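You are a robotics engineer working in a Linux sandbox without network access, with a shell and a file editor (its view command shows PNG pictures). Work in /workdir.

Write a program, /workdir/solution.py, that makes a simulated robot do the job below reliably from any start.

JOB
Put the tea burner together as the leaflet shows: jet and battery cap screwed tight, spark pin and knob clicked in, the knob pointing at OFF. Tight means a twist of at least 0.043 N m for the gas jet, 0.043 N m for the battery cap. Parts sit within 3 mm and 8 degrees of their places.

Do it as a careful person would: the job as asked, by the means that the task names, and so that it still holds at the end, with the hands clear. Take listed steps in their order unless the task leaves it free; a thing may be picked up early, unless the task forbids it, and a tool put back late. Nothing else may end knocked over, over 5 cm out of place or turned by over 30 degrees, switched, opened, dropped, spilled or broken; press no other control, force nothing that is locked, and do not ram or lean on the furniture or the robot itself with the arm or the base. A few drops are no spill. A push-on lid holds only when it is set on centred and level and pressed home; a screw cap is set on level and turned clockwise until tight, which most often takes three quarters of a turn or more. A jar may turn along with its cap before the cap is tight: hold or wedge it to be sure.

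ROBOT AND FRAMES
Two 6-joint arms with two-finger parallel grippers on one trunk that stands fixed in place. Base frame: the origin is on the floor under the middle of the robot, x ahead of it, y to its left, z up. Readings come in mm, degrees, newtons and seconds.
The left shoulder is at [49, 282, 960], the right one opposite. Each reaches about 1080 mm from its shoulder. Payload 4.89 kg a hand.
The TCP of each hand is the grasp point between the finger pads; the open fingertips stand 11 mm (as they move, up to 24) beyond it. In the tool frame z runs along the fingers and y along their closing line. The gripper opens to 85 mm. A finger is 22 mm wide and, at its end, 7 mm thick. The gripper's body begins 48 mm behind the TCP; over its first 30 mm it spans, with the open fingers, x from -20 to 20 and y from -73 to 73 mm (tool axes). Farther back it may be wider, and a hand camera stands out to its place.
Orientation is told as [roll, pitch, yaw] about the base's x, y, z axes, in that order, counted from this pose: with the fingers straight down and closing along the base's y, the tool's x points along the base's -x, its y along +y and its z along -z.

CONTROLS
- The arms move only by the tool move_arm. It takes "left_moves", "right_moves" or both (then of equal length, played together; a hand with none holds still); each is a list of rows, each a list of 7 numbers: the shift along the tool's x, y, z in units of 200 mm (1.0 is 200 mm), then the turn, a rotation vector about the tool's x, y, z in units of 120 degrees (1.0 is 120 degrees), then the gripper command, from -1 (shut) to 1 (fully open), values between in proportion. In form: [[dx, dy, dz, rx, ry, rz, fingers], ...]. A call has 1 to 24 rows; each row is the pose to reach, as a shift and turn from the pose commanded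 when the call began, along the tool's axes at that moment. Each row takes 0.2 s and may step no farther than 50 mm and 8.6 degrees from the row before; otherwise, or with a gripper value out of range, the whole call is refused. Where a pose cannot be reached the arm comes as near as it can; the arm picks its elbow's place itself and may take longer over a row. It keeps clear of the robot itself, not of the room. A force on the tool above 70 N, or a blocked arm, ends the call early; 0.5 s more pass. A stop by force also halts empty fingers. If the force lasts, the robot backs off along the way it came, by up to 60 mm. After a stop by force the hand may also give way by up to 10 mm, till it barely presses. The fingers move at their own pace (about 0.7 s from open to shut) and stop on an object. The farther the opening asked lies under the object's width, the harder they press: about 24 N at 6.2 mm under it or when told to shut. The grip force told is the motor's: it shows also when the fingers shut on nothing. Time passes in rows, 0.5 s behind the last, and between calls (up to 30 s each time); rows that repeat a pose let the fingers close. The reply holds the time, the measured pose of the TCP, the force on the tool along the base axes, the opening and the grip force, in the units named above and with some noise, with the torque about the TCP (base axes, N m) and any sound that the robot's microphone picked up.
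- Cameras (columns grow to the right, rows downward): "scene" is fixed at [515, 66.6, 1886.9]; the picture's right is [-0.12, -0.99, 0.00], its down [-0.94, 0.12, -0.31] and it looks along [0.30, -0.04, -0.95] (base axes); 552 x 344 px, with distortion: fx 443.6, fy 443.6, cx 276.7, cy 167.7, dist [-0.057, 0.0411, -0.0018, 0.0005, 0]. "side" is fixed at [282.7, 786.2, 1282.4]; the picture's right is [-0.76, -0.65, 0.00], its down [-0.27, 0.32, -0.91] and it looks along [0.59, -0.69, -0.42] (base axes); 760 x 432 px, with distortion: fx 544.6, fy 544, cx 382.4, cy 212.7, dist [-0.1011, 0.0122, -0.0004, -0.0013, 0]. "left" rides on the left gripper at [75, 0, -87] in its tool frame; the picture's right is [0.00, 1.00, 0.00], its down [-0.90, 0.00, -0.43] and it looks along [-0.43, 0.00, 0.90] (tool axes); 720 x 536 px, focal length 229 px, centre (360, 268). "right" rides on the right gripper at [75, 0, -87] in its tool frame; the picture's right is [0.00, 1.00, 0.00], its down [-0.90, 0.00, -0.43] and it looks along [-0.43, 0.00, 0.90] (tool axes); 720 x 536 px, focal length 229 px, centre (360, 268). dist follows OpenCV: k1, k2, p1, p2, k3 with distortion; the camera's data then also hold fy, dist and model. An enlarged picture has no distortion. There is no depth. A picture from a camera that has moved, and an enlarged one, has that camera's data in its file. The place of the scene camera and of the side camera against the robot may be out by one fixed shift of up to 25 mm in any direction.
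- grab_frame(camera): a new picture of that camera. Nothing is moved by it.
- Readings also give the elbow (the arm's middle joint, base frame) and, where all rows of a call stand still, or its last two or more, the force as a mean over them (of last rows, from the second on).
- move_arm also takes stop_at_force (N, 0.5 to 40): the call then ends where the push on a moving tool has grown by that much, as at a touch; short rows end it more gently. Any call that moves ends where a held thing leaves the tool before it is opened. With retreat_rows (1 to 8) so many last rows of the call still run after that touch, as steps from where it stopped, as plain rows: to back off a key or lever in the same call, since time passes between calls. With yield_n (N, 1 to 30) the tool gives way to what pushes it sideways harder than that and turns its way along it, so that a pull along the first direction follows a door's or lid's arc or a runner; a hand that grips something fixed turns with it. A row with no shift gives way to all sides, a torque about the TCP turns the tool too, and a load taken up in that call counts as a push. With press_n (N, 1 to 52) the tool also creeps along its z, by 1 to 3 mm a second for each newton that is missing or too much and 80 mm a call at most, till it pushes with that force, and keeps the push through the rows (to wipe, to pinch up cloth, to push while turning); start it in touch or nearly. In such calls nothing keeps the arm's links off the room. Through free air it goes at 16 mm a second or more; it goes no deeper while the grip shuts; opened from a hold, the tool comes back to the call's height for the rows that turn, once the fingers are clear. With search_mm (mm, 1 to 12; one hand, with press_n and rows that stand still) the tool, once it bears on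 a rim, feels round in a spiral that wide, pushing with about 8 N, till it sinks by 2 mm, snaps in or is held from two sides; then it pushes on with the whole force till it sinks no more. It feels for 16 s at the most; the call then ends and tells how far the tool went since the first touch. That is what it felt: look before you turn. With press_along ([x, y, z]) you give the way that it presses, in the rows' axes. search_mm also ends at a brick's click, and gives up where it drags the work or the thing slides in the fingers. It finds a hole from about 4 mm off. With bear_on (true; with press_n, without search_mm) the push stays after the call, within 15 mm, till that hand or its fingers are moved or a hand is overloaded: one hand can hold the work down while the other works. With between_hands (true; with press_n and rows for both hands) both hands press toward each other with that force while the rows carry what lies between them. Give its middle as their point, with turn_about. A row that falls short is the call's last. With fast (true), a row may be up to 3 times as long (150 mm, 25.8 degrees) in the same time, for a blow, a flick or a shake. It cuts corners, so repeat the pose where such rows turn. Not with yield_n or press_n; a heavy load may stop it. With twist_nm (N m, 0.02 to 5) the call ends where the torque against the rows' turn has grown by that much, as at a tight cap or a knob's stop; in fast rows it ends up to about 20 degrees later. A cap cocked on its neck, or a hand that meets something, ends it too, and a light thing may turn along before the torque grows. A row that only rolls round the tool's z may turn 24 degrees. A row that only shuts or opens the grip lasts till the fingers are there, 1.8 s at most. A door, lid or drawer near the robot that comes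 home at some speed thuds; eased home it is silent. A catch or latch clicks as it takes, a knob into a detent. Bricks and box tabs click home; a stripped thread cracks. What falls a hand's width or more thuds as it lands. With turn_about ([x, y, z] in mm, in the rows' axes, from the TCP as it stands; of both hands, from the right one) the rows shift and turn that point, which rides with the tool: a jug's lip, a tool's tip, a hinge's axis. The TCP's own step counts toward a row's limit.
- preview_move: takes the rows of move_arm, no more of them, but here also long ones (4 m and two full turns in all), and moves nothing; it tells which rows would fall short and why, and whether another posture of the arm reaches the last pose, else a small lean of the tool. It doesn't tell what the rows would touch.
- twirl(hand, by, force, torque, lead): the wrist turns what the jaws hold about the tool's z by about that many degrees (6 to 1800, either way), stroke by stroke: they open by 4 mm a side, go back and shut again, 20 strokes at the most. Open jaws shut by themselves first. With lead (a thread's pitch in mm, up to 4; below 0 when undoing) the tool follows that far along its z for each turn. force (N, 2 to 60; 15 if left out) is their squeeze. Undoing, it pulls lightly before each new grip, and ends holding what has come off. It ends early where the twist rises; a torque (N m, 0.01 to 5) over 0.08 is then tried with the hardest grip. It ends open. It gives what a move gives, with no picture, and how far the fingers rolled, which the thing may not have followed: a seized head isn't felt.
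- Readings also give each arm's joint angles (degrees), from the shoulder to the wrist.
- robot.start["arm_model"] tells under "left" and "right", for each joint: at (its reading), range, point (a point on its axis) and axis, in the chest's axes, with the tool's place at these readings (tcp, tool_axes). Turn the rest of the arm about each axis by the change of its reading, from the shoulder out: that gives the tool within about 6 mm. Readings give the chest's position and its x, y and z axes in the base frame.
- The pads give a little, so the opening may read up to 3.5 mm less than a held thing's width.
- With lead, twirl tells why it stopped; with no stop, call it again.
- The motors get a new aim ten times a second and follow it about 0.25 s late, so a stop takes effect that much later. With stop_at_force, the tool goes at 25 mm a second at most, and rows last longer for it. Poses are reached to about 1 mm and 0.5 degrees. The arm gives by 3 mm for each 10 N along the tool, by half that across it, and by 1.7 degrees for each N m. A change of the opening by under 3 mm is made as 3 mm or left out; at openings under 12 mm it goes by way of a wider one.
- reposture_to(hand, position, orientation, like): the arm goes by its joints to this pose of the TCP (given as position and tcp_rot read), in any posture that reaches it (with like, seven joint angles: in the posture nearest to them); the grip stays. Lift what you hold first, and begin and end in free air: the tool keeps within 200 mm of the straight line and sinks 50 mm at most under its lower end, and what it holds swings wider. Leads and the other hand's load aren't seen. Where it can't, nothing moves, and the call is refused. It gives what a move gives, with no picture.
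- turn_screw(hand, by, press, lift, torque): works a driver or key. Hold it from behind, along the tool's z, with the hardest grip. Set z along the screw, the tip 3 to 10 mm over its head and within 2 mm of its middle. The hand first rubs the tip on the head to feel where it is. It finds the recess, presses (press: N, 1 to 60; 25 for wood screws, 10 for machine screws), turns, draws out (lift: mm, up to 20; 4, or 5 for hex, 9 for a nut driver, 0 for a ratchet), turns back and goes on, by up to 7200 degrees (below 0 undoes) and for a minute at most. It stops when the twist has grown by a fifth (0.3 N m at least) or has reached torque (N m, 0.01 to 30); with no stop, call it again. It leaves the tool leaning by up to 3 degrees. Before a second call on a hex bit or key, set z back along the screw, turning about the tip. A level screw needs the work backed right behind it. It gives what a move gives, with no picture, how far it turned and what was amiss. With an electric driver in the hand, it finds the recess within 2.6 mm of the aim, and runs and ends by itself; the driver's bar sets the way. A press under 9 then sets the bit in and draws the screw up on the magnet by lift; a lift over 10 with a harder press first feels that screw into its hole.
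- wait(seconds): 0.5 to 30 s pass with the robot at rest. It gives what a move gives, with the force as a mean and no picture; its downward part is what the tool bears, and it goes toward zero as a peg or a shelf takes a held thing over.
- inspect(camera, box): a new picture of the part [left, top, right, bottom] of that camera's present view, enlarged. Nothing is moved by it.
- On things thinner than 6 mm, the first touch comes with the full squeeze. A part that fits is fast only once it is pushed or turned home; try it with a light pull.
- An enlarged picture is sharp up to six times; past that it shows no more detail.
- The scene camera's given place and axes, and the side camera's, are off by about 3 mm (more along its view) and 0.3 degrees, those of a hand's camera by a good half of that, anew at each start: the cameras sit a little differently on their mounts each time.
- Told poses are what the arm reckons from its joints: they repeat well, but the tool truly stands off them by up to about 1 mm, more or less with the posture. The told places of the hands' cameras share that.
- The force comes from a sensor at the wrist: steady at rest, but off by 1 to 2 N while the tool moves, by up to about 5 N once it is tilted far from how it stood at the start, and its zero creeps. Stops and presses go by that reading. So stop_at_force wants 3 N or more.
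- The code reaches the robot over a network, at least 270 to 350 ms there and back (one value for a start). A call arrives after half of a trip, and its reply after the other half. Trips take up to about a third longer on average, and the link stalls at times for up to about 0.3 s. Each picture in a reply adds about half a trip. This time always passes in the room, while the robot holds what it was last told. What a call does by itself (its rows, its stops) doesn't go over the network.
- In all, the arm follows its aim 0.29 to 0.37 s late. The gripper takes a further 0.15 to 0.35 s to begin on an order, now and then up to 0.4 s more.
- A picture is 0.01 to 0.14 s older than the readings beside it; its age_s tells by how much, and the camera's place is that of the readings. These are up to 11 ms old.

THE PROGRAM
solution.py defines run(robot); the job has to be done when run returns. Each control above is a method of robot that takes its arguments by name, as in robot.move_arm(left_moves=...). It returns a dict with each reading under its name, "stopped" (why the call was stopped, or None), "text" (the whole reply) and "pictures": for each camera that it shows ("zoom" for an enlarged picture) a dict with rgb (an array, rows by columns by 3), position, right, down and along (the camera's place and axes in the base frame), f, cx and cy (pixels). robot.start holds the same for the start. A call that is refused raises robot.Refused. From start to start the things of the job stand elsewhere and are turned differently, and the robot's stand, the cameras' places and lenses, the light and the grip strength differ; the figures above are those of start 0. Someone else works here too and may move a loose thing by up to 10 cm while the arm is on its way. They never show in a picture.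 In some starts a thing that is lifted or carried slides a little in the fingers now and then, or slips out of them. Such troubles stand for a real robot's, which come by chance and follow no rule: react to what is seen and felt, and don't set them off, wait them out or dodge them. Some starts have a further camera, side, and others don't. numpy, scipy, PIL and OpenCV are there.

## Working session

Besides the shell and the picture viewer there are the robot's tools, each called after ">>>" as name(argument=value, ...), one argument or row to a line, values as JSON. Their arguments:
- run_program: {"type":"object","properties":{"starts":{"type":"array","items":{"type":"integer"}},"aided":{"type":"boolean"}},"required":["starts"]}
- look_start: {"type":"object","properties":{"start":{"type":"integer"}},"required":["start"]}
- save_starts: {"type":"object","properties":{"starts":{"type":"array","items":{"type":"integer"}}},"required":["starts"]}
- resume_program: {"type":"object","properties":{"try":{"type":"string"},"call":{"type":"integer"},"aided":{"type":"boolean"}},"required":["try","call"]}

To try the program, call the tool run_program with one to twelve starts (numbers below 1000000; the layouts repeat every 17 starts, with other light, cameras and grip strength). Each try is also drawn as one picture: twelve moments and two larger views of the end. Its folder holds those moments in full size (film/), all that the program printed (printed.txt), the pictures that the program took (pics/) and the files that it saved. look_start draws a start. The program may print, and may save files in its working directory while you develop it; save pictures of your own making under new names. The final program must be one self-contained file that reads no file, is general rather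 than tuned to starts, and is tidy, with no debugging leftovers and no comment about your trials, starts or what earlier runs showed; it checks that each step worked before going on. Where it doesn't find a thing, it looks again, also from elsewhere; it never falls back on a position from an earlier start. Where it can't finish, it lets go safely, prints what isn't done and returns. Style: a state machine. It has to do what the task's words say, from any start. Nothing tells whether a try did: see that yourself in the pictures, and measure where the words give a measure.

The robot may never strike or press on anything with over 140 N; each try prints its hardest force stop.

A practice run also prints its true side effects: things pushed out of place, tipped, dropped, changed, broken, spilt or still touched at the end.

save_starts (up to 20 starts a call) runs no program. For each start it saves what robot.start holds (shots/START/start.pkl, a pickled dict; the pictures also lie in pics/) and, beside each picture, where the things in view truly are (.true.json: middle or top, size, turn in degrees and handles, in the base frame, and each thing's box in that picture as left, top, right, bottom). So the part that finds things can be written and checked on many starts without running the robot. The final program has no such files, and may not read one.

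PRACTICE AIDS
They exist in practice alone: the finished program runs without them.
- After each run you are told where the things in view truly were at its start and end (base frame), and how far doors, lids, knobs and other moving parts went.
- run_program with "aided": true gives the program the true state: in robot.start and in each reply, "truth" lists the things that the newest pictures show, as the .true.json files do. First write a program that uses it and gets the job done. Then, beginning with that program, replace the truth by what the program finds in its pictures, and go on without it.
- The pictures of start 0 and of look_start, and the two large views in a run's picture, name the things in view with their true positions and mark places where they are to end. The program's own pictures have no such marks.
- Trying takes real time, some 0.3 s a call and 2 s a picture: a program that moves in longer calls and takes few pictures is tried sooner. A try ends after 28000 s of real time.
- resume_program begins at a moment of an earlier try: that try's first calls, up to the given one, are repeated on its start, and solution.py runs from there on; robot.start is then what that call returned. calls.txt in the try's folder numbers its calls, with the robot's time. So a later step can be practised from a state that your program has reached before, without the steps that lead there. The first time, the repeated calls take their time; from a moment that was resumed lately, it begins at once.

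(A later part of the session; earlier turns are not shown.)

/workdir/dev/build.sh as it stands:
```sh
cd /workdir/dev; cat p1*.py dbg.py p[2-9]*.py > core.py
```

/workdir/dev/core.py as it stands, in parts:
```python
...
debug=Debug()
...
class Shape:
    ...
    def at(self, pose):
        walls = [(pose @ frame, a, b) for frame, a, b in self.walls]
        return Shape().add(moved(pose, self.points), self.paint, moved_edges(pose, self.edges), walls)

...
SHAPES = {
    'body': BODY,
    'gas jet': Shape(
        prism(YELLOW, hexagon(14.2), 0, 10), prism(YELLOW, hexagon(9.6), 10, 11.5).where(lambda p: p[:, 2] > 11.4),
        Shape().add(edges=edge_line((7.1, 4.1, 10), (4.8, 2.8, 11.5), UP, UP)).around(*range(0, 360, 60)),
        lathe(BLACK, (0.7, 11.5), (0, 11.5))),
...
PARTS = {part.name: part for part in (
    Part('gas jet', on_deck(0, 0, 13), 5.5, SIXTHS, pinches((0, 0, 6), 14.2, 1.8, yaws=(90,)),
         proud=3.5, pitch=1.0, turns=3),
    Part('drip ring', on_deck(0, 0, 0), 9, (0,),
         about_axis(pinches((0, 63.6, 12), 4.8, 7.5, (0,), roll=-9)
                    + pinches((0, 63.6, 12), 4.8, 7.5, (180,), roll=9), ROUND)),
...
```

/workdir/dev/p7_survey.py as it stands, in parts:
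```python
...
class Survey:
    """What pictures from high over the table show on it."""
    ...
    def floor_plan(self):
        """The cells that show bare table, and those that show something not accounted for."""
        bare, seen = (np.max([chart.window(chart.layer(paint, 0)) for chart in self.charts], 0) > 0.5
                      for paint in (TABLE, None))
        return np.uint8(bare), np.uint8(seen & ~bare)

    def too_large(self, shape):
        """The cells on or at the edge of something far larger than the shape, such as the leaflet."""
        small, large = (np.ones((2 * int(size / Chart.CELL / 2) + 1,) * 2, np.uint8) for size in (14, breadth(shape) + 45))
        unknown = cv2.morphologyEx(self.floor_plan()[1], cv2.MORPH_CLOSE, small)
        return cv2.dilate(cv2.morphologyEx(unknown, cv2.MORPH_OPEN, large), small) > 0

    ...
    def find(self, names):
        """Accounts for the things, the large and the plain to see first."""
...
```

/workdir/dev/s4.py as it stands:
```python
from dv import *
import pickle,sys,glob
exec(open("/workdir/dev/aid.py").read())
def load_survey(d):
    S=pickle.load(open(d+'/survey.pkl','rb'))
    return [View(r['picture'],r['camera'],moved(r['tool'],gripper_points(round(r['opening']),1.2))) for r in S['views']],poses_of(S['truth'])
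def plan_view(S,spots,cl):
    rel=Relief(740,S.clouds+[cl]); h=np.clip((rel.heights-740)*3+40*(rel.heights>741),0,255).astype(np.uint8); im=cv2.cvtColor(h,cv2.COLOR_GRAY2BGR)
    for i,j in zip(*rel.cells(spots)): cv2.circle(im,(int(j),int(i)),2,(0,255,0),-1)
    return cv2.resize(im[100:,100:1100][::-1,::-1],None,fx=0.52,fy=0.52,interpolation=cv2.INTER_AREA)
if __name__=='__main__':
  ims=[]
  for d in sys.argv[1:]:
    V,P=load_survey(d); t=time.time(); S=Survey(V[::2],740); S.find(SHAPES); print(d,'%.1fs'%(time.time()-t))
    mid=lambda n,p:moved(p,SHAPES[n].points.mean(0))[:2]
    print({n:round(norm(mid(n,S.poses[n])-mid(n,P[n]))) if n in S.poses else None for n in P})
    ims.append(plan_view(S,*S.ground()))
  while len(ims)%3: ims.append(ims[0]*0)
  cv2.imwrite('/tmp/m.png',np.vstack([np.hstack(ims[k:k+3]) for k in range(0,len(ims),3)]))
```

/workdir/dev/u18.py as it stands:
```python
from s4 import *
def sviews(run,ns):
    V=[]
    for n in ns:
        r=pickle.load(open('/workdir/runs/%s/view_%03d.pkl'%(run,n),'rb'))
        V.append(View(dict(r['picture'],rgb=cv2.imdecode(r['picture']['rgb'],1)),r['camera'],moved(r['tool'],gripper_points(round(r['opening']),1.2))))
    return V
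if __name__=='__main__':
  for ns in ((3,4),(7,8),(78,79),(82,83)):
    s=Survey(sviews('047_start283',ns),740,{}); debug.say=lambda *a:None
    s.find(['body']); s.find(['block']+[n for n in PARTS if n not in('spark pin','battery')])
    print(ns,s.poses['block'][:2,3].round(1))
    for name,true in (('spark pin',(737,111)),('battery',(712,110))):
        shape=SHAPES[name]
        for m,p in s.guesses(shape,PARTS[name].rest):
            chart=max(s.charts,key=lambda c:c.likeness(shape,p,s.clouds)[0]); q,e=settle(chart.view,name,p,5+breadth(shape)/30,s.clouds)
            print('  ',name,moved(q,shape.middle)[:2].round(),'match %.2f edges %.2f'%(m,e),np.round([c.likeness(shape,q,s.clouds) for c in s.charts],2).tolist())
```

```bash
cd /workdir/dev; cat p9_job.py | head -420
```

```text
# ---------------------------------------------------------------- the job

USUAL_TABLE = 740.0
LOOKOUTS = ((780, 250), (780, 130), (780, 390), (700, 250))
GLIMPSED = 0.25
TWIST = 0.1
NUDGE = 36.0
PATIENCE = 12


class Job:
    """The state machine. Each state does one thing, checks it, and returns the next state."""

    def __init__(self, robot):
        self.readings = Readings(robot)
        self.hands = [Hand(self.readings, name) for name in ('left', 'right')]
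        self.table, self.table_felt = USUAL_TABLE, False
        self.poses, self.ground, self.colours = {}, None, {}
        self.todo, self.done = list(PARTS), []
        self.move = self.held = self.block_home = None
        self.begin_step()

    def begin_step(self):
        self.setbacks, self.bumps, self.dead_ends, self.misses = [], [], [], 0
        self.lost_at, self.placed = None, False

    # What is known

    @property
    def part(self):
        return self.move.part

    @property
    def hand(self):
        return self.move.hand

    def clouds(self, *without):
        return [moved(pose, SHAPES[name].points) for name, pose in self.poses.items() if name not in without]

    def relief(self, *without):
        return Relief(self.table, self.clouds(*without) + ([self.ground.clutter] if self.ground else []), self.bumps)

    def clues(self, hand, view, near):
        known = {name: pose for name, pose in self.poses.items() if name != self.todo[0]}
        return Clues(view, self.colours[hand.name], self.ground, known, near)

    def neighbours(self, name, reach):
        """The loose things within reach of a thing, the nearest first."""
        room = Relief(self.table, [moved(self.poses[name], SHAPES[name].points)]).room
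        gaps = {other: room(moved(pose, SHAPES[other].points[::7])).min()
                for other, pose in self.poses.items() if other not in (name, 'body', *self.done)}
        return sorted((other for other in gaps if gaps[other] < reach), key=gaps.get)

    def update(self, name, pose):
        """Notes a thing's pose; the fitted parts go along with the body."""
        for fitted in self.done if name == 'body' else ():
            self.poses[fitted] = pose @ inv(self.poses['body']) @ self.poses[fitted]
        self.poses[name] = pose

    def track(self, name, view, reach, in_front=NO_POINTS):
        """Corrects the place of the body or a fitted part by a picture. Returns whether it was seen."""
        before, focus = self.poses[name], self.seat(PARTS[self.todo[0]])
        view = view.toward(focus, self.clouds(name) + [in_front])
        turning = {} if name in PARTS and PARTS[name].symmetry == ROUND else {'c': reach / 5}
        motions = motions_of(x=reach, y=reach, **turning, z=0.3)
        fits = [fit_shape([view], SHAPES[name], before, motions, search, focus[:3, 3]) for search in (2, 3)]
        pose, score = max(fits, key=lambda fit: fit[1])
        debug.fitted(view, 'mate' if reach < 5 else 'wide', name, pose, score, before) #DBG
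        if score > GLIMPSED:
            self.update(name, raised(pose, (before - pose)[2, 3]))
        return score > GLIMPSED

    def seat(self, part):
        """Where a part belongs, going by where its mate is."""
        seat = self.poses['body'] @ part.seat
        if part.mate != 'body':
            seat[:2, 3] = self.poses[part.mate][:2, 3]
        return seat

    def seated(self, part, pose):
        """Whether a part in this pose is in its place."""
        error = inv(self.seat(part)) @ pose
        off = moved(error, part.shape.middle) - part.shape.middle
        askew = wrap(heading(error[:3, 0]), 360 / len(part.symmetry)) if part.keyed else 0.0
        level = tilt_of(error) < min(8, math.degrees(4.5 / breadth(part.shape)))
        return norm(off[:2]) < 3 and abs(off[2]) < 3 and level and abs(askew) < 8

    def by_seat(self, part, place):
        return norm(place[:2] - self.seat(part)[:2, 3]) < 50

    def lead(self, part, survey):
        """Where to look closer for a lost part; the second guess at one lost over its seat is that it fell in."""
        if len(self.dead_ends) == 1 and self.by_seat(part, self.lost_at):
            return self.seat(part)
        zones = [(self.lost_at, 90 + 25 * self.misses, 60000)]
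        zones += [(survey.poses[part.name][:3, 3], 15, 5000)] if part.name in survey.poses else []
        near = np.append(self.lost_at[:2], self.table + 30)
        clues = [self.clues(hand, chart.view, near) for hand, chart in zip(self.hands, survey.charts)]
        return hunt(clues, part.shape, self.relief(part.name), zones, self.dead_ends[-2:])[0]

    def bare_spots(self, near, count, part=None):
        """Places on the table with room for a part or else for the shut fingers, each with its cost."""
        spots = self.ground.spots
        if part:
            room = self.relief(part.name).room(spots) - breadth(part.shape.at(part.rest)) / 2
        else:
            room = self.relief().room(spots) - 2 * PAD
        costs = np.linalg.norm(spots - near[:2, 3], axis=1) / 250 + np.maximum(70 - room, 0) / 25
        costs[room < 15] = np.inf
        for _ in range(count):
            if np.isfinite(costs).any():
                spot = spots[costs.argmin()]
                yield spot, costs.min()
                costs[np.linalg.norm(spots - spot, axis=1) < 90] = np.inf

    def rests(self, part, near):
        """Poses on the bare table in which a part can be put down, each with its cost."""
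        rest = part.rest if tilt_of(near) > 45 else np.eye(4)
        yaws = ROUND if tilt_of(rest) > 45 else range(0, 360 // len(part.symmetry), 15)
        return [(shift(*spot, self.table) @ turn(z=yaw) @ rest, cost)
                for spot, cost in self.bare_spots(near, 6, part) for yaw in yaws]

    def holding(self):
        if self.held is None:
            return False
        return abs(self.hand.opening - self.move.grip.width) < min(5, self.move.grip.width / 2)

    def height(self):
        """How far the held part is over its target."""
        return (self.hand.pose @ self.held - self.move.target)[2, 3]

    def load(self, hand):
        """Points of what a hand carries, in the tool's frame."""
        if self.held is None or hand is not self.hand:
            return NO_POINTS
        points = self.part.shape.points
        return moved(self.held, points[::len(points) // 600 + 1])

    def park(self, *working):
        """Takes the idle hands well out of the way."""
        for hand in sorted(self.hands, key=lambda hand: -hand.side * hand.pose[1, 3]):
            spot = shift(420, hand.side * 600, self.table + 260) @ turn(z=hand.side * 30) @ FINGERS_DOWN
            if hand not in working and norm((hand.pose - spot)[:3, 3]) > 30:
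                hand.travel(spot, self.relief(), opening=WIDE_OPEN)

    def adopt(self, moves):
        """Takes up the first of these moves that the arm can make."""
        for move in moves:
            hand, relief = move.hand, self.relief(move.part.name)
            self.park(hand)
            source, target = move.source @ move.grip.tool, move.target @ move.grip.tool
            fetch = hand.route(hand.pose, source, relief, fast=True) if self.held is None else [hand.pose]
            if hand.can_follow(fetch + hand.route(fetch[-1], target, relief, fast=True)):
                self.move = move
                debug.planned(move) #DBG
                return True
        return False

    def setback(self, trouble, remedy):
        """The state that deals with a trouble, unless this step has had too many."""
        self.setbacks.append(trouble)
        debug.say('SETBACK', self.todo[0], trouble, '->', remedy.__name__) #DBG
        return remedy if len(self.setbacks) <= PATIENCE else self.give_up

    def try_again(self, trouble):
        """Offers the held part to its seat anew: as before, then turned otherwise, then with another grip."""
        tries = self.setbacks.count(trouble)
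        if tries:
            self.bumps.append(self.move.target @ inv(self.held))
        return self.setback(trouble, (self.carry, self.aim, self.put_down)[tries % 3])

    # Finding things

    def survey(self):
        """Looks over the whole table with both hands' cameras; after a miss, from elsewhere."""
        x, y = LOOKOUTS[self.misses % len(LOOKOUTS)]
        for hand in sorted(self.hands, key=lambda hand: hand.side * hand.pose[1, 3]):
            lookout = shift(x, hand.side * y, self.table + 425) @ turn(y=-10) @ FINGERS_DOWN
            hand.travel(lookout, self.relief(), self.load(hand), None if len(self.load(hand)) else WIDE_OPEN)
        if self.held is not None and not self.holding():
            return self.setback('it slipped out of the fingers', self.let_go)
        views = []
        for hand in self.hands:
            middle = hand.pose[1, 3]
            views.append(hand.look(lattice(585, 1210, middle - 330, middle + 330, self.table, self.table, 700), 0))
            views[-1].fingers = np.vstack([views[-1].fingers, moved(hand.pose, self.load(hand))])
        survey, part = Survey(views, self.table, self.poses), PARTS[self.todo[0]]
        survey.find(['body'])
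        if 'body' not in survey.poses:
            self.misses += 1
            return self.setback('the body was not found', self.survey)
        if 'body' not in self.poses or rows_between(self.poses['body'], survey.poses['body'], 6, 2) > 1:
            self.update('body', survey.poses['body'])
        for name in self.done:
            survey.accept(name, self.poses[name])
        loose = [name for name in ('block', *self.todo) if self.held is None or name != self.part.name]
        survey.find(loose)
        debug.surveyed(views, survey) #DBG
        self.poses.update({name: survey.poses[name] for name in loose if name in survey.poses})
        self.colours = {hand.name: chart.colour for hand, chart in zip(self.hands, survey.charts)}
        if self.ground is None or (self.lost_at is None and set(loose) <= set(survey.poses)):
            self.ground = Ground(survey)
        if self.lost_at is None and self.misses < 2 and not set(loose) <= set(self.poses):
            self.misses += 1
            return self.survey
        if not self.table_felt:
            return self.feel_table
        if self.held is not None:
            return self.aim
        if self.lost_at is not None:
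            self.poses[part.name] = self.lead(part, survey)
            debug.say('LEAD', part.name, self.poses[part.name]) #DBG
            return self.search
        if part.name not in self.poses:
            self.misses += 1
            return self.setback('it was not found', self.survey)
        return self.choose

    def search(self):
        """Looks from two sides at where the next part may be, and works out how it lies."""
        part, relief = PARTS[self.todo[0]], self.relief()
        lead, clues = self.poses[part.name], []
        place = moved(lead, part.shape.middle)
        by_seat = self.by_seat(part, place)
        hand = max(self.hands, key=lambda hand: hand.side * place[1])
        self.park(hand)
        for side in (-1, 1):
            yaw = math.degrees(hand.bearing(place)) + side * (40, 20, 60)[self.misses % 3]
            spot = hand.within_reach(shift(*place) @ turn(z=yaw) @ turn(y=-10) @ FINGERS_DOWN, 70)
            lift = max(relief.overlap(spot, np.vstack([gripper_points(round(WIDE_OPEN), 4), HOUSING]), ROOMY) + 35, 100)
            hand.travel(hand.within_reach(raised(spot, lift)), relief, opening=WIDE_OPEN)
            if by_seat and not clues:
                self.track('body', hand.look(), 8)
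            view = hand.look(moved(lead, some(part.shape.points, 500)), 25 + breadth(part.shape) / 8)
            clues.append(self.clues(hand, view, place))
        pose, score = make_out(clues, part, self.relief(part.name), lead, *[self.seat(part)] * by_seat)
        debug.fitted(clues[-1].view, 'made out', part.name, pose, score, lead) #DBG
        fitted = score > GLIMPSED if self.placed else score > part.plain and not part.proud
        if fitted and self.seated(part, pose):
            self.poses[part.name] = self.seat(part)
            return self.next_step
        if score < part.plain:
            del self.poses[part.name]
            self.dead_ends.append(place)
            self.misses += 1
            return self.setback('it was not found again', self.survey)
        self.poses[part.name] = levelled(part, pose, self.relief(part.name))
        self.lost_at = moved(pose, part.shape.middle)
        return self.choose

    def feel_table(self):
        """Learns the table's height by a light touch on a bare spot; a surprise is checked elsewhere."""
        hand, height = self.hands[1], self.table + tip_reach(SHUT)
        touches = [shift(*spot, height) @ FINGERS_DOWN for spot, _ in self.bare_spots(hand.pose, 8)]
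        touches = [touch for touch in touches if hand.posture(raised(touch, 60))[0] > 40]
        touch = touches[self.misses % len(touches)] if touches else None
        self.park(hand)
        if touch is None or hand.travel(raised(touch, 40), self.relief(), opening=SHUT):
            self.misses += 1
            return self.setback('the table could not be felt', self.survey)
        near = raised(touch, 6)
        hand.play(paced([hand.pose, near], 4) + paced([near, raised(touch, -25)], 1.5), stop_at_force=4)
        error = (hand.pose - touch)[2, 3]
        debug.say('TABLE', error, touch) #DBG
        hand.rise(40)
        self.table += error
        self.poses = {name: raised(pose, error) for name, pose in self.poses.items()}
        self.table_felt = abs(error) < 1.5 + self.misses
        if not self.table_felt:
            self.misses += 1
            return self.setback('the table was not at the height supposed', self.survey)
        return self.choose

    # Taking a part

    def choose(self):
        """Picks the hand and the grip for the next part."""
        part = PARTS[self.todo[0]]
        if part.name not in self.poses:
            return self.survey
        pose, relief = self.poses[part.name], self.relief(part.name)
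        if self.adopt(plan_moves(self.hands, part, pose, self.seat(part), relief, self.rests(part, pose))):
            return self.approach
        spots = list(self.bare_spots(pose, 5, part))
        fallen = tilt_of(pose) > 10 and not part.lies
        if fallen and spots and self.adopt(plan_righting(self.hands, part, pose, relief, spots)):
            return self.approach
        return self.make_room

    def make_room(self):
        """Plans to set a neighbour a little aside that keeps the fingers from the next part."""
        part, moves = PARTS[self.todo[0]], []
        pose = self.poses[part.name]
        away = Relief(self.table, [moved(pose, part.shape.points)]).room
        for name in self.neighbours(part.name, 45):
            other, relief = PARTS.get(name, BLOCK), self.relief(name)
            picks = cheapest(ways_to_take(self.hands, other, self.poses[name], relief), 6)
            in_the_way = any(ways_to_take(self.hands, part, pose, self.relief(part.name, name)))
            home = self.block_home if other is BLOCK and self.block_home is not None else self.poses[name]
            for step in np.vstack([circle(NUDGE, 0, 9), circle(NUDGE * 0.6, 0, 9)]):
                rest = shift(*step) @ home
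                points = moved(rest, other.shape.points[::7])
                room = relief.room(points).min()
                inland = np.linalg.norm(self.ground.spots - rest[:2, 3], axis=1).min(initial=np.inf) < 30
                if room > 4 and inland and norm((rest - self.poses[name])[:3, 3]) > 10:
                    cost = 20 * (not in_the_way) - min(away(points).min(), 40) / 4 - min(room, 12) / 3
                    moves += [to_rest(pick, rest, relief, cost) for pick in picks]
        self.misses += 1
        return self.setback('no grip on it is free', self.approach if self.adopt(cheapest(moves, 12)) else self.survey)

    def approach(self):
        """Hovers over the part and takes a close look at it and its neighbours."""
        part, hand, move = self.part, self.hand, self.move
        relief, tool = self.relief(), move.source @ move.grip.tool
        lift = max(relief.overlap(tool, gripper_points(round(move.grip.opening), 4), ROOMY) + 15, 30)
        if hand.travel(hand.within_reach(raised(tool, lift)), relief, opening=move.grip.opening):
            return self.setback('the hand did not get to it', self.survey)
        view = hand.look(moved(move.source, part.shape.points[::20]), 22)
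        pose, score = settle(view, part.name, self.poses[part.name], 9, self.clouds(part.name))
        debug.fitted(view, 'seen', part.name, pose, score, self.poses[part.name]) #DBG
        trouble = 'it was not where it had been'
        second_look = trouble in self.setbacks
        if score < part.plain * (0.75 if second_look else 1.0):
            if second_look and part.name == self.todo[0]:
                self.lost_at = moved(move.source, part.shape.middle)
                self.misses += 1
            return self.setback(trouble, self.survey)
        self.poses[part.name] = pose
        for name in self.neighbours(part.name, 25):
            near, score = settle(view, name, self.poses[name], 6, self.clouds(name), trust_turn=True)
            debug.fitted(view, 'neighbour', name, near, score, self.poses[name]) #DBG
            if score > PARTS.get(name, BLOCK).plain:
                self.poses[name] = near
        planned = move.source
        move.source = min((pose @ turn(z=a) for a in part.symmetry), key=lambda p: norm(turn_of(inv(planned) @ p)))
        change = rows_between(tool, move.source @ move.grip.tool, 1.5, 3)
        free = np.isfinite(strain(hand, move.source[None] @ move.grip.tool, move.grip, self.relief(part.name))[0])
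        if change > 8 or (change > 1 and not free):
            return self.setback('it lay otherwise than it had seemed', self.choose)
        return self.pick

    def pick(self):
        """Grips the part; one that sits on its seat already is first tried with a light pull."""
        part, hand, move = self.part, self.hand, self.move
        tool = move.source @ move.grip.tool
        above = raised(tool, min((hand.pose - tool)[2, 3], 25))
        hand.go(above, tool, stop_at_force=8)
        if norm((hand.pose - tool)[:3, 3]) > 2.5:
            hand.rise(40)
            self.bumps.append(tool)
            return self.setback('something was in the way of the fingers', self.choose)
        hand.set_fingers(SHUT)
        self.held = shift(*(inv(hand.pose) @ tool)[:3, 3] * [1, 0, 1]) @ inv(move.grip.tool)
        if not self.holding():
            return self.setback('the fingers did not close on it', self.let_go)
        del self.poses[part.name]
        if part.name == self.todo[0]:
            self.lost_at, self.placed = None, False
        if part is BLOCK and self.block_home is None:
            self.block_home = move.source
        if part.proud and norm((move.source - self.seat(part))[:3, 3]) < 6 and hand.push(8, 8):
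            move.target, move.final = raised(move.source, (self.seat(part) - move.source)[2, 3]), True
            return self.unscrew if part.pitch else self.click
        return self.carry

    # Putting it in its place

    def as_held(self):
        """The present move, with the grip as it has turned out."""
        return replace(self.move, cost=0.0, grip=replace(self.move.grip, tool=inv(self.held)))

    def aim(self):
        """Chooses anew where to take the held part: to its seat if the present grip allows, else to the table."""
        moves = [to_seat(self.as_held(), self.seat(self.part), self.relief())] if self.part.name == self.todo[0] else []
        return self.carry if self.adopt(cheapest(moves, 1)) else self.put_down

    def put_down(self):
        """Finds a place on the table for the held part."""
        move, relief = self.as_held(), self.relief()
        moves = [to_rest(move, rest, relief, cost) for rest, cost in self.rests(self.part, move.source)]
        if self.part is BLOCK or not self.adopt(cheapest(moves, 12)):
            self.move = replace(move, target=move.source, final=False, tipping=False)
        return self.carry

    def carry(self):
        hand, move = self.hand, self.move
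        over = raised(move.target, self.part.entry + 12 if move.final else 15) @ inv(self.held)
        short = hand.travel(hand.within_reach(over, 2), self.relief(), self.load(hand))
        if not self.holding():
            return self.setback('it slipped out of the fingers', self.let_go)
        if short:
            return self.setback('the hand did not get there with it', self.put_down)
        return self.sight if move.final else self.lower

    def sight(self):
        """Measures the held part and its mate in one picture."""
        part, hand, move = self.part, self.hand, self.move
        expected = hand.pose @ self.held
        outline = part.shape.points[::20]
        surround = np.vstack([outline, circle(30, 0, 10)])
        view = hand.look(np.vstack([moved(expected, outline), moved(move.target, surround)]))
        pinch = moved(hand.pose, [0, 0, tip_reach(move.grip.width) - 5])
        taken = move.source @ move.grip.tool
        level = expected @ inv(move.source) @ turn(z=heading(taken[:3, 1]) - 90)
        close = view.toward(expected)
        firm = motions_of(level, x=1.5, b=3, z=0.5, y=0.4, a=2, c=2)
        sliding = motions_of(hand.pose, x=9, z=9, b=16, y=0.5, a=3, c=3)
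        sagging = motions_of(hand.pose, a=14, c=10, z=8, x=3, b=6, y=0.7)
        pose, score = fit_shape([close], part.shape, expected, firm, 2, pinch)
        debug.fitted(view, 'held', part.name, pose, score, expected) #DBG
        loose = [fit_shape([close], part.shape, expected, motions, 3, pinch) for motions in (sliding, sagging)]
        slid, better = max(loose, key=lambda fit: fit[1])
        debug.say('   loose', slid, better, (slid - pose)[:3, 3]) #DBG
        if better > score + 0.1:
            pose, score = slid, better
            debug.fitted(view, 'slid', part.name, pose, score, expected) #DBG
        if score < part.plain:
            return self.setback('it could not be made out in the fingers', self.put_down)
        self.held = inv(hand.pose) @ pose
        before, in_front = self.seat(part), moved(pose, part.shape.points)
```

```bash
cd /workdir/dev; cat p9_job.py | tail -n +421; cat p8_hunt.py
```

```text
        if not self.track('body', hand.look(), 8, in_front):
            return self.setback('the body was not where it had been', self.survey)
        if not self.track(part.mate, view, 2, in_front) and part.mate != 'body':
            return self.setback(f'the {part.mate} was not where it had been', self.survey)
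        move.target = self.seat(part) @ inv(before) @ move.target
        return self.lower

    def lower(self):
        """Lowers the part till it touches, and feels for the way in if that is too early."""
        part, hand, move = self.part, self.hand, self.move
        tool = move.target @ inv(self.held)
        entry, proud = (part.entry, part.proud) if move.final else (2, 0)
        over, near = raised(tool, entry + 5), raised(tool, min(entry, 8) + 1)
        self.readings.heard = ''
        hand.go(over)
        touched = hand.play(paced([over, near], 3) + paced([near, raised(tool, -9)], 1.6), stop_at_force=5)
        debug.say('LOWERED', touched, 'height', self.height(), 'off', (hand.pose @ self.held - move.target)[:2, 3]) #DBG
        if not self.holding():
            return self.setback('it slipped out of the fingers', self.let_go)
        if not move.final:
            return self.release
        if self.height() > proud + 1.8:
            hand.feel_round()
            debug.say('SEARCHED height', self.height(), 'off', (hand.pose @ self.held - move.target)[:2, 3]) #DBG
        if not touched or self.height() > proud + 1.8 or norm((hand.pose @ self.held - move.target)[:2, 3]) > 8:
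            return self.try_again('it did not go down to its seat')
        return self.screw if part.pitch else self.click if part.proud else self.release

    def click(self):
        """Pushes the part straight down, harder each time, till it snaps in or bears a light pull."""
        hand = self.hand
        for force in (20, 32):
            hand.push(-self.height() - 0.8 * force - 4, force)
            debug.say('PRESSED height', self.height(), self.readings.heard) #DBG
            if 'snap' in self.readings.heard:
                return self.release
            if self.height() > 3:
                break
        before = self.height()
        if before < 1.5 and hand.push(7, 5) and self.height() < before + 1:
            return self.release
        return self.try_again('it did not click in')

    def wind(self, amount, torque):
        """Turns the held part clockwise, or back for an amount below zero, stroke by stroke.

        Returns how far it went, and whether the twist rose by the torque twice in a row.
        """
        part, hand, move = self.part, self.hand, self.move
        way, start = math.copysign(1, amount), min(self.height(), part.proud)
        axis, home = move.target[:3, 3], move.target @ inv(self.held)
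        turned, angle, stopped, tight = 0.0, 0.0, False, False

        def tool(at, done):
            height = np.clip(start - way * (0.7 + part.pitch * done / 360), 0, part.proud + 1)
            return raised(turned_about(home, axis, turn(z=-way * at)), height)

        angles = np.arange(-360, 361, 5)
        barred = angles[~np.isfinite(strain(hand, np.array([tool(a, 0) for a in angles]), move.grip, self.relief()))]
        first, last = barred[barred < -10].max(initial=-320) + 5, barred[barred > 10].min(initial=320) - 5
        step = 360 / len(part.symmetry)
        debug.say('SWEEP', first, last) #DBG
        while turned < abs(amount) and last - first >= step + 20 and not tight:
            if last - angle < (20 if stopped else 5):
                back = angle - (angle - first) // step * step
                hand.set_fingers(move.grip.opening)
                hand.play([tool(a, turned) for a in (*np.arange(angle, back, -15)[1:], back, back)], fast=True)
                hand.set_fingers(SHUT)
                angle = back
                if abs(hand.opening - move.grip.width) > 3:
                    break
            confirming, goal = stopped, min(last, angle + 20) if stopped else last
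            path = np.linspace(angle, goal, math.ceil((goal - angle) / (2 if confirming else 7.5)) + 1)[1:]
            stopped = hand.play([tool(a, turned + a - angle) for a in path], twist_nm=torque)
            reached = last + 15 - (last + 15 + way * (heading(hand.pose[:3, 1]) - heading(home[:3, 1]))) % 360
            turned, angle, tight = turned + reached - angle, reached, stopped and confirming
            debug.say('STROKE', stopped, 'angle', angle, 'turned', turned, 'height', self.height()) #DBG
        move.target = move.target @ turn(z=-way * angle)
        return turned, tight

    def screw(self):
        """Screws the part on till it is tight, which must not be long before the thread's end."""
        length = 360 * self.part.turns
        turned, tight = self.wind(length + 720, TWIST)
        debug.say('TIGHT', self.part.name, tight, turned, self.height()) #DBG
        if not self.holding():
            return self.setback('it came off its thread', self.let_go)
        if tight and turned > length - 240:
            return self.release
        return self.setback('it sat askew on its thread' if tight else 'it did not come tight', self.unscrew)

    def unscrew(self):
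        """Takes the part off its thread for a fresh start."""
        self.wind(-360 * self.part.turns - 90, 5 * TWIST)
        if not self.holding():
            return self.setback('it came off its thread', self.let_go)
        if self.hand.push(8, 8):
            return self.setback('it stuck on its thread', self.unscrew)
        return self.try_again('it had to be unscrewed')

    def release(self):
        hand, move = self.hand, self.move
        self.poses[self.part.name], self.held, self.placed = move.target, None, move.final
        hand.set_fingers(move.grip.opening)
        hand.rise(45)
        if move.tipping:
            self.lost_at = move.target[:3, 3]
        if move.final:
            return self.check
        return self.setback('it had to be gripped anew', self.search if move.tipping else self.choose)

    def check(self):
        """Looks whether the part sits in its place; in doubt, it is looked at from two more sides."""
        part, hand, move = self.part, self.hand, self.move
        view = hand.look(moved(move.target, part.shape.points[::20]), 15).toward(move.target, self.clouds(part.name))
        turning = {} if part.symmetry == ROUND else {'c': 30 if part.pitch else 8}
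        motions = motions_of(x=4, y=4, **turning, z=2, a=3, b=3)
        pose, score = fit_shape([view], part.shape, move.target, motions, 2 + len(turning))
        debug.fitted(view, 'check', part.name, pose, score, move.target) #DBG
        borne, seen = painted(view, paint_maps(view, self.colours[hand.name]), part.shape, pose)
        if score > part.plain and borne > PAINTED * seen and self.seated(part, pose):
            return self.next_step
        self.lost_at = move.target[:3, 3]
        return self.setback('it was not seen in its place', self.search)

    def next_step(self):
        self.done.append(self.todo.pop(0))
        self.begin_step()
        return self.choose if self.todo else self.finish

    # Troubles, and the end

    def let_go(self):
        """Opens a hand that has lost its part, and backs off to look again."""
        if self.part.name == self.todo[0]:
            self.lost_at = moved(self.hand.pose @ self.held, self.part.shape.middle)
        self.held = None
        self.hand.set_fingers(self.move.grip.opening)
        self.hand.rise(45)
        return self.survey

    def give_up(self):
        """Sets down what is held: on the bare table if that works, else where it is."""
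        if self.holding():
            fast = self.move.final and self.height() < self.part.entry and self.hand.push(8, 8)
            if not fast and len(self.setbacks) == PATIENCE + 1:
                return self.put_down
            self.hand.push(self.table - self.hand.pose[2, 3], 4)
            self.let_go()
        return self.finish

    def finish(self):
        if self.todo:
            print(f'Stopped at the {self.todo[0]}: {self.setbacks[PATIENCE]}. Not done: {", ".join(self.todo)}.')
        else:
            print('The tea burner is put together.')
        self.park()
        debug.verdict(self) #DBG


def run(robot):
    job = Job(robot)
    state = job.survey
    while state:
        debug.entered(job, state) #DBG
        state = state()
# ---------------------------------------------------------------- finding a part that may lie any way

class Clues:
    """The paints and edges in a picture that the known things do not account for."""

    BINS = 8

    def __init__(self, view, colour, ground, known, near):
        clouds = [moved(pose, SHAPES[name].points) for name, pose in known.items()]
        self.view = view = view.toward(shift(*near), clouds)
        self.scale = float(view.focal / view.project(near)[1])
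        self.all_paints = paint_maps(view, colour)
        self.paints = np.array([self.all_paints[paint] for paint in sorted(self.all_paints)])
        foreign = ground.foreign_in(view) & (self.marked(np.vstack(clouds), 3) == 0)
        for paint, layer in enumerate(self.paints):
            alike = np.vstack([cloud[SHAPES[name].paint == paint] for cloud, name in zip(clouds, known)])
            layer *= ~foreign * (1 - 0.7 * self.marked(alike, 1.5))
        grain = max(self.scale / 2, 1)
        tones = [cv2.GaussianBlur(view.tone, (0, 0), blur) for blur in (grain - 0.7, 3 * grain)]
        sharp, soft = np.array([[cv2.Sobel(tone, cv2.CV_32F, *order) for order in ((1, 0), (0, 1))] for tone in tones])
        slopes = (sharp - soft) * grain * (np.hypot(*sharp) > np.hypot(*soft))
        dx, dy = np.take_along_axis(slopes, np.hypot(*slopes).argmax(2)[None, ..., None], 3)[..., 0]
        edges = cv2.Canny((dx * 1000).astype(np.int16), (dy * 1000).astype(np.int16), 170, 340, L2gradient=True) > 0
        outlines = [view.visible_edges(SHAPES[name], pose)[:, 0] for name, pose in known.items()]
        edges &= foreign + self.marked(np.vstack(outlines), 1.5) + self.marked(view.fingers, 0.5) == 0
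        across = np.degrees(np.arctan2(dy, dx))
        blanks = [~edges | (np.abs(wrap(across - a, 180)) > 24) for a in np.arange(self.BINS) * 180 / self.BINS + 90]
        self.gaps = [cv2.distanceTransform(np.uint8(mask), cv2.DIST_L2, 3).clip(0, 999) / self.scale for mask in blanks]
        self.nearness = None

    def marked(self, points, margin):
        """The pixels within the margin round these points."""
        pixels, depth = self.view.project(points)
        columns, rows = np.rint(pixels[self.view.inside(pixels) & (depth > 1)]).astype(int).T
        mask = np.zeros((self.view.height, self.view.width), np.uint8)
        mask[rows, columns] = 1
        return cv2.dilate(mask, np.ones((2 * math.ceil(margin * self.scale) + 1,) * 2, np.uint8))

    def soften(self, tolerance):
        """Sets how near an edge must lie; edges count for less where they are dense."""
        near = [np.exp(-0.5 * (gap / tolerance) ** 2) for gap in self.gaps]
        width = int(12 * tolerance * self.scale)
        self.nearness = np.array([layer - cv2.blur(layer, (width, width)) for layer in near])

    def sample(self, points):
        """The rows and columns of points, and whether each is in sight."""
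        view = self.view
        pixels, depth = view.project(points)
        seen = view.inside(pixels)
        columns, rows = np.moveaxis((pixels + 0.5).astype(int) * seen[..., None], -1, 0)
        nearest = view.screen[(rows / view.cell).astype(int), (columns / view.cell).astype(int)]
        return rows, columns, seen & (depth < nearest + 8)

    def weigh(self, poses, points, paint, edges):
        """For each pose, the sums of the paint that is found, the paint in sight, and the same for edges."""
        rows, columns, seen = self.sample(riding(poses, points))
        paints = (self.paints[paint, rows, columns] * seen).mean(1), seen.mean(1)
        eyes = riding(inv(poses), self.view.eye[None]).astype(np.float32)[:, 0]
        first, second = (eyes @ edges[:, k].T > (edges[:, 0] * edges[:, k]).sum(1) for k in (2, 3))
        weight = (first ^ second) + (first & second) * np.float32(0.5) * ((edges[:, 2] * edges[:, 3]).sum(1) < 0.8)
        places, ahead = riding(poses, edges[:, 0]), riding(poses, edges[:, 0] + edges[:, 1])
        dx, dy = np.moveaxis(self.view.project(ahead)[0] - self.view.project(places)[0], -1, 0)
        rows, columns, seen = self.sample(places)
        near = self.nearness[np.rint(np.arctan2(dy, dx) * self.BINS / np.pi).astype(int) % self.BINS, rows, columns]
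        share = seen * weight / (weight.sum(1, keepdims=True) + 1e-6)
        return np.array([*paints, (near * share).sum(1), share.sum(1)])


def faceted(shape):
    """A shape's edges, with its round walls broken into facets."""
    edges = [shape.edges]
    for frame, (r0, z0), (r1, z1) in shape.walls:
        normals = [moved(turn(z=a), [z1 - z0, 0, r0 - r1]) for a in (-15, 15)]
        line = edge_line([r0, 0, z0], [r1, 0, z1], *normals)
        edges += [moved_edges(frame @ turn(z=a), line) for a in range(0, 360, 30)]
    return np.vstack(edges)


def hunt(clues, shape, relief, zones, dead_ends=()):
    """The likeliest poses of a shape: many are tried, and the best are shaken into place.

    A zone is a place, how far round it to try, and how many poses to try there.
    """
    dice = np.random.default_rng(len(dead_ends))
    chosen = dice.choice(len(shape.points), 60)
    points, paint = shape.points[chosen] - shape.middle, shape.paint[chosen]
    edges = moved_edges(shift(*-shape.middle), dice.permutation(faceted(shape))[:160])
    radius = np.linalg.norm(points, axis=1).mean()

    def scores(poses):
        borne, seen, edged, outlined = sum(clue.weigh(poses, points, paint, edges) for clue in clues)
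        fresh = np.prod([np.linalg.norm(poses[:, :2, 3] - place[:2], axis=1) > 30 for place in dead_ends], 0)
        return (0.25 + borne / (seen + 0.3)) * (0.1 + edged / (outlined + 0.3)) * fresh

    def best(poses, count, apart):
        chunks = np.array_split(poses, len(poses) // 3000 + 1)
        poses = poses[np.argsort(-np.concatenate([scores(chunk) for chunk in chunks]))]
        kinds = np.rint(np.column_stack([poses[:, :3, 3], 1.5 * radius * poses[:, :3, 2]]) / apart)
        return poses[np.sort(np.unique(kinds, axis=0, return_index=True)[1])[:count]]

    places = np.vstack([dice.normal(place[:2], spread, (tries, 2)) for place, spread, tries in zones])
    angles = dice.uniform(0, [360, 180, 360], (len(places), 3))
    angles[::2, 1] = dice.normal(0, 18, len(angles[::2]))
    poses = np.tile(np.eye(4), (len(places), 1, 1))
    poses[:, :2, 3], poses[:, :3, :3] = places, Rotation.from_euler('zyz', angles, degrees=True).as_matrix()
    poses[:, 2, 3] = relief.overlap(poses, edges[:, 0], 0)
    for tolerance, kept in ((5, 1000), (3.5, 400), (2.5, 200), (1.8, 100), (1.2, 50), (0.8, 30)):
        for clue in clues:
            clue.soften(max(tolerance * min(radius / 20, 1), 1 / clue.scale))
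        for _ in range(3):
            poses = best(poses, kept, 2 * tolerance + 2)
            shaken = np.repeat(poses, 4000 // kept, 0)
            sizes = tolerance * dice.uniform(0.1, 1.2, (len(shaken), 1))
            turns = Rotation.from_rotvec(dice.normal(0, 1 / radius, (len(shaken), 3)) * sizes)
            shaken[:, :3, :3] = turns.as_matrix() @ shaken[:, :3, :3]
            shaken[:, :3, 3] += dice.normal(0, 1, (len(shaken), 3)) * sizes
            shaken[:, 2, 3] += relief.gap(shaken, edges[:, 0])
            poses = np.vstack([poses, shaken])
    return list(best(poses, 5, radius) @ shift(*-shape.middle))


def levelled(part, pose, relief):
    """A pose made exact where it is close to one in which the part rests on a flat top."""
    shape = part.shape
    for rest in (np.eye(4), part.rest):
        level = turn(z=heading(pose[:3, 2])) @ rest
        if math.radians(angle_between(pose[:3, 2], level[:3, 2])) * breadth(shape.at(rest)) < 5:
            pose = turned_about(pose, moved(pose, shape.middle), swing(pose[:3, 2], level[:3, 2]))
    rise = relief.gap(pose, shape.points)
    return raised(pose, rise) if abs(rise) < 5 else pose


def make_out(clues, part, relief, lead, *guesses):
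    """How a part lies near a lead or other guesses, and how well pictures from close by bear that out."""
    shape, views, found = part.shape, [clue.view for clue in clues], []

    def weigh(pose):
        pose, score = fit_shape(views, shape, pose, motions_of(x=2, y=2, z=2, a=5, b=5, c=5), 3)
        length = sum(len(view.visible_edges(shape, pose)) for view in views)
        borne, seen = np.sum([painted(clue.view, clue.all_paints, shape, pose) for clue in clues], 0)
        upright = tilt_of(pose) < 45
        if borne > PAINTED * seen and (tilt_of(pose) < 90 or not part.reversible):
            found.append(((score - 0.3) * length * (1.15 if upright else 1.0), score, pose))

    zone = moved(lead, shape.middle), 6 + breadth(shape) / 10, 25000
    for pose in (lead, *guesses, *hunt(clues, shape, relief, [zone])):
        weigh(pose)
        weigh(pose @ turned_about(np.eye(4), shape.middle, turn(x=180)))
    _, score, pose = max(found, key=lambda entry: entry[0], default=(0.0, 0.0, lead))
    return pose, score
```

```bash
cd /workdir/dev; sh build.sh; cat > u19.py <<'E'
from u18 import *
import sys
run=sys.argv[1]; ns=tuple(int(a) for a in sys.argv[2:4])
s=Survey(sviews(run,ns),740,{}); debug.say=lambda *a:None
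s.find(['body']); s.find(['block']+[n for n in PARTS if n not in('spark pin','battery')])
bare,unk=s.floor_plan()
m=s.too_large(SHAPES['spark pin'].at(PARTS['spark pin'].rest))
im=np.dstack([bare*120,unk*200,m*255]).astype(np.uint8)[::-1,::-1]
cv2.imwrite('/tmp/plan.png',cv2.resize(im,None,fx=2,fy=2,interpolation=cv2.INTER_NEAREST))
E
python u19.py 047_start283 3 4; ls ../runs/047_start283 | head -30
```

```text
calls.txt
ck_000.pkl
ck_004.pkl
ck_008.pkl
ck_012.pkl
ck_013.pkl
ck_015.pkl
ck_017.pkl
ck_019.pkl
ck_021.pkl
ck_023.pkl
ck_044.pkl
ck_046.pkl
ck_047.pkl
ck_048.pkl
ck_050.pkl
ck_052.pkl
ck_054.pkl
ck_056.pkl
ck_058.pkl
ck_060.pkl
ck_061.pkl
ck_063.pkl
ck_065.pkl
ck_066.pkl
ck_068.pkl
ck_070.pkl
ck_071.pkl
ck_073.pkl
ck_075.pkl
```

View /tmp/plan.png

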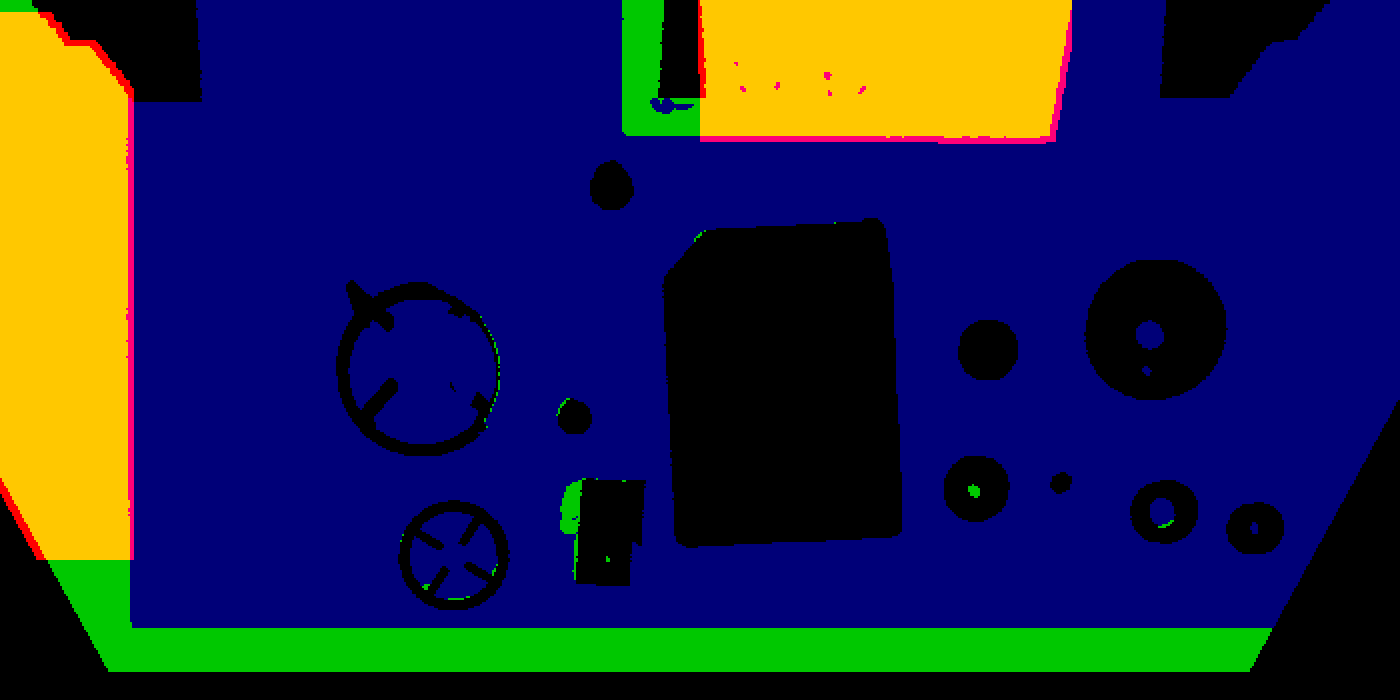

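```bash
cd /workdir/dev; grep -v "^ *[0-9]* *[0-9.]* *     " ../runs/047_start283/log.txt | cut -c1-260 | grep -n -i "SURVEY\|SETBACK\|PLAN\|spark pin" | cut -c1-420 | head -50; python u18.py
```

```text
3:  0   0.0 == survey
4:  4   4.0 SURVEY body [867.0, -101.0] pan support [864.0, 256.0] drip ring [903.0, -470.0] trivet [683.0, 226.0] burner cup [747.0, -295.0] flame ring [726.0, -480.0] burner cap [885.0, -308.0] knob collar [710.0, -574.0] gas knob [1050.0, 67.0] battery cap [8
5:  4   4.0 == survey
6:  8  23.5 SURVEY body [868.0, -100.0] pan support [864.0, 255.0] drip ring [904.0, -470.0] trivet [683.0, 225.0] block [707.0, 75.0] burner cup [747.0, -294.0] flame ring [727.0, -480.0] burner cap [886.0, -307.0] gas knob [1051.0, 67.0] battery cap [823.0, 10
10: 13  54.7 PLAN gas jet 5.10 right final w 14.20 30.20 pick [756.0 -380.6 765.7 | yaw 179.8 tilt 180.0] spare 230 roll -7 place [866.8 -100.8 848.7 | yaw -12.4 tilt 180.0] spare 48 roll -154
35: 48 144.2 PLAN drip ring 2.50 right final w 4.80 20.80 pick [930.3 -531.0 772.0 | yaw 24.5 tilt 169.2] spare 47 roll 135 place [833.0 -40.5 842.0 | yaw -148.3 tilt 169.2] spare 33 roll -11
53: 63 178.7 PLAN gas knob 17.10 left VIA w 38 54 pick [1045.2 70.5 765.5 | yaw 148.3 tilt 140.0] spare 9 roll 17 place [1025.3 78.7 765.5 | yaw 148.3 tilt 140.0] spare 30 roll 18
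54: 63 178.7 SETBACK spark pin no grip on it is free -> approach
57: 65 183.3 SETBACK spark pin it lay otherwise than it had seemed -> choose
60: 66 183.3 PLAN gas knob 16.90 left VIA w 38 54 pick [1043.8 69.7 765.5 | yaw 154.4 tilt 140.0] spare 11 roll 12 place [1023.9 78.0 765.5 | yaw 154.4 tilt 140.0] spare 33 roll 12
61: 66 183.3 SETBACK spark pin no grip on it is free -> approach
69: 75 203.8 SETBACK spark pin it had to be gripped anew -> choose
72: 75 203.8 SETBACK spark pin no grip on it is free -> survey
73: 75 203.8 == survey
74: 79 210.1 SURVEY body [867.0, -100.0] gas jet [867.0, -98.0] drip ring [867.0, -98.0] pan support [865.0, 256.0] trivet [683.0, 225.0] block [706.0, 74.0] burner cup [747.0, -294.0] flame ring [727.0, -480.0] burner cap [886.0, -308.0] knob collar [711.0, -574
77: 79 210.1 SETBACK spark pin no grip on it is free -> survey
78: 79 210.1 == survey
79: 83 231.2 SURVEY body [867.0, -100.0] gas jet [867.0, -98.0] drip ring [867.0, -98.0] pan support [864.0, 256.0] trivet [683.0, 225.0] block [706.0, 75.0] burner cup [747.0, -294.0] flame ring [726.0, -480.0] burner cap [886.0, -308.0] knob collar [710.0, -574
82: 83 231.2 SETBACK spark pin no grip on it is free -> survey
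83: 83 231.2 == survey
84: 87 249.4 SURVEY body [868.0, -100.0] gas jet [867.0, -98.0] drip ring [867.0, -98.0] pan support [864.0, 256.0] trivet [683.0, 225.0] block [707.0, 76.0] burner cup [748.0, -294.0] flame ring [727.0, -480.0] burner cap [887.0, -308.0] gas knob [1032.0, 75.0] 
87: 89 272.6 PLAN battery -11.80 left VIA w 14.20 30.20 pick [713.0 108.0 805.6 | yaw 165.0 tilt 180.0] spare 199 roll 0 place [681.2 124.8 805.6 | yaw 165.0 tilt 180.0] spare 235 roll 0
88: 89 272.6 SETBACK spark pin no grip on it is free -> approach
91: 91 275.2 NEIGHBOUR spark pin [718.0 116.4 744.2 | yaw -15.1 tilt 90.0] 0.88 moved [-1.1, 0.1, 0.0] turn [0.0, 0.0, 0.1]
98: 98 288.5 SETBACK spark pin it had to be gripped anew -> choose
101: 99 288.5 PLAN battery 6.00 left VIA w 14.20 30.20 pick [681.2 124.8 805.6 | yaw 165.0 tilt 180.0] spare 235 roll 0 place [672.9 144.7 805.6 | yaw 165.0 tilt 180.0] spare 251 roll 2
102: 99 288.5 SETBACK spark pin no grip on it is free -> approach
111:108 306.9 SETBACK spark pin it had to be gripped anew -> choose
114:109 306.9 PLAN block -10.10 left VIA w 50 66 pick [686.1 79.6 773.0 | yaw 176.8 tilt 180.0] spare 214 roll -14 place [665.7 50.0 773.0 | yaw 176.8 tilt 180.0] spare 217 roll -17
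115:109 306.9 SETBACK spark pin no grip on it is free -> approach
118:111 312.2 NEIGHBOUR spark pin [718.4 116.3 744.2 | yaw -15.1 tilt 90.0] 0.69 moved [0.3, -0.1, 0.0] turn [-0.0, 0.0, 0.1]
124:118 327.3 SETBACK spark pin it had to be gripped anew -> choose
(3, 4) [705.7  73.5]
   spark pin [1109.   10.] match 0.33 edges 0.22 [[0.67, 1.0], [0.61, 1.0]]
   spark pin [1107.   45.] match 0.31 edges 0.36 [[0.84, 1.0], [0.83, 1.0]]
   spark pin [739. 114.] match 0.27 edges 0.31 [[0.65, 1.0], [0.11, 0.37]]
   battery [710.  98.] match 0.29 edges 0.08 [[0.54, 0.96], [0.23, 0.47]]
   battery [678. 121.] match 0.24 edges 0.13 [[0.14, 0.9], [0.0, 0.06]]
   battery [693. 121.] match 0.23 edges 0.14 [[0.12, 0.82], [0.0, 0.25]]
(7, 8) [706.7  75.2]
   spark pin [740. 106.] match 0.42 edges 0.33 [[0.51, 0.72], [0.23, 0.08]]
   spark pin [1236.  530.] match 0.33 edges 0.21 [[0.0, 1.0], [0.07, 1.0]]
   spark pin [1107.   45.] match 0.24 edges 0.25 [[0.69, 1.0], [0.69, 1.0]]
   battery [713. 110.] match 0.46 edges 0.53 [[0.45, 0.28], [0.46, 0.59]]
   battery [681.  80.] match 0.29 edges 0.35 [[0.46, 0.31], [0.54, 0.57]]
(78, 79) [705.4  73.7]
   spark pin [1108.   44.] match 0.31 edges 0.41 [[0.86, 1.0], [0.01, 0.01]]
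   spark pin [740. 114.] match 0.27 edges 0.32 [[0.59, 1.0], [0.09, 0.36]]
   spark pin [1008.  -20.] match 0.25 edges 0.24 [[0.15, 0.2], [0.0, 0.0]]
   battery [703. 101.] match 0.27 edges 0.20 [[0.52, 0.97], [0.22, 0.39]]
   battery [682. 121.] match 0.21 edges 0.11 [[0.11, 0.95], [0.0, 0.02]]
   battery [663. 121.] match 0.17 edges 0.12 [[0.12, 0.93], [0.0, 0.0]]
(82, 83) [706.2  74.7]
   spark pin [740. 113.] match 0.37 edges 0.29 [[0.6, 1.0], [0.12, 0.29]]
   spark pin [1109.   10.] match 0.31 edges 0.25 [[0.69, 1.0], [0.62, 1.0]]
   spark pin [1103.   44.] match 0.31 edges 0.27 [[0.6, 1.0], [0.61, 1.0]]
   battery [714. 106.] match 0.40 edges 0.36 [[0.68, 0.87], [0.45, 0.43]]
```

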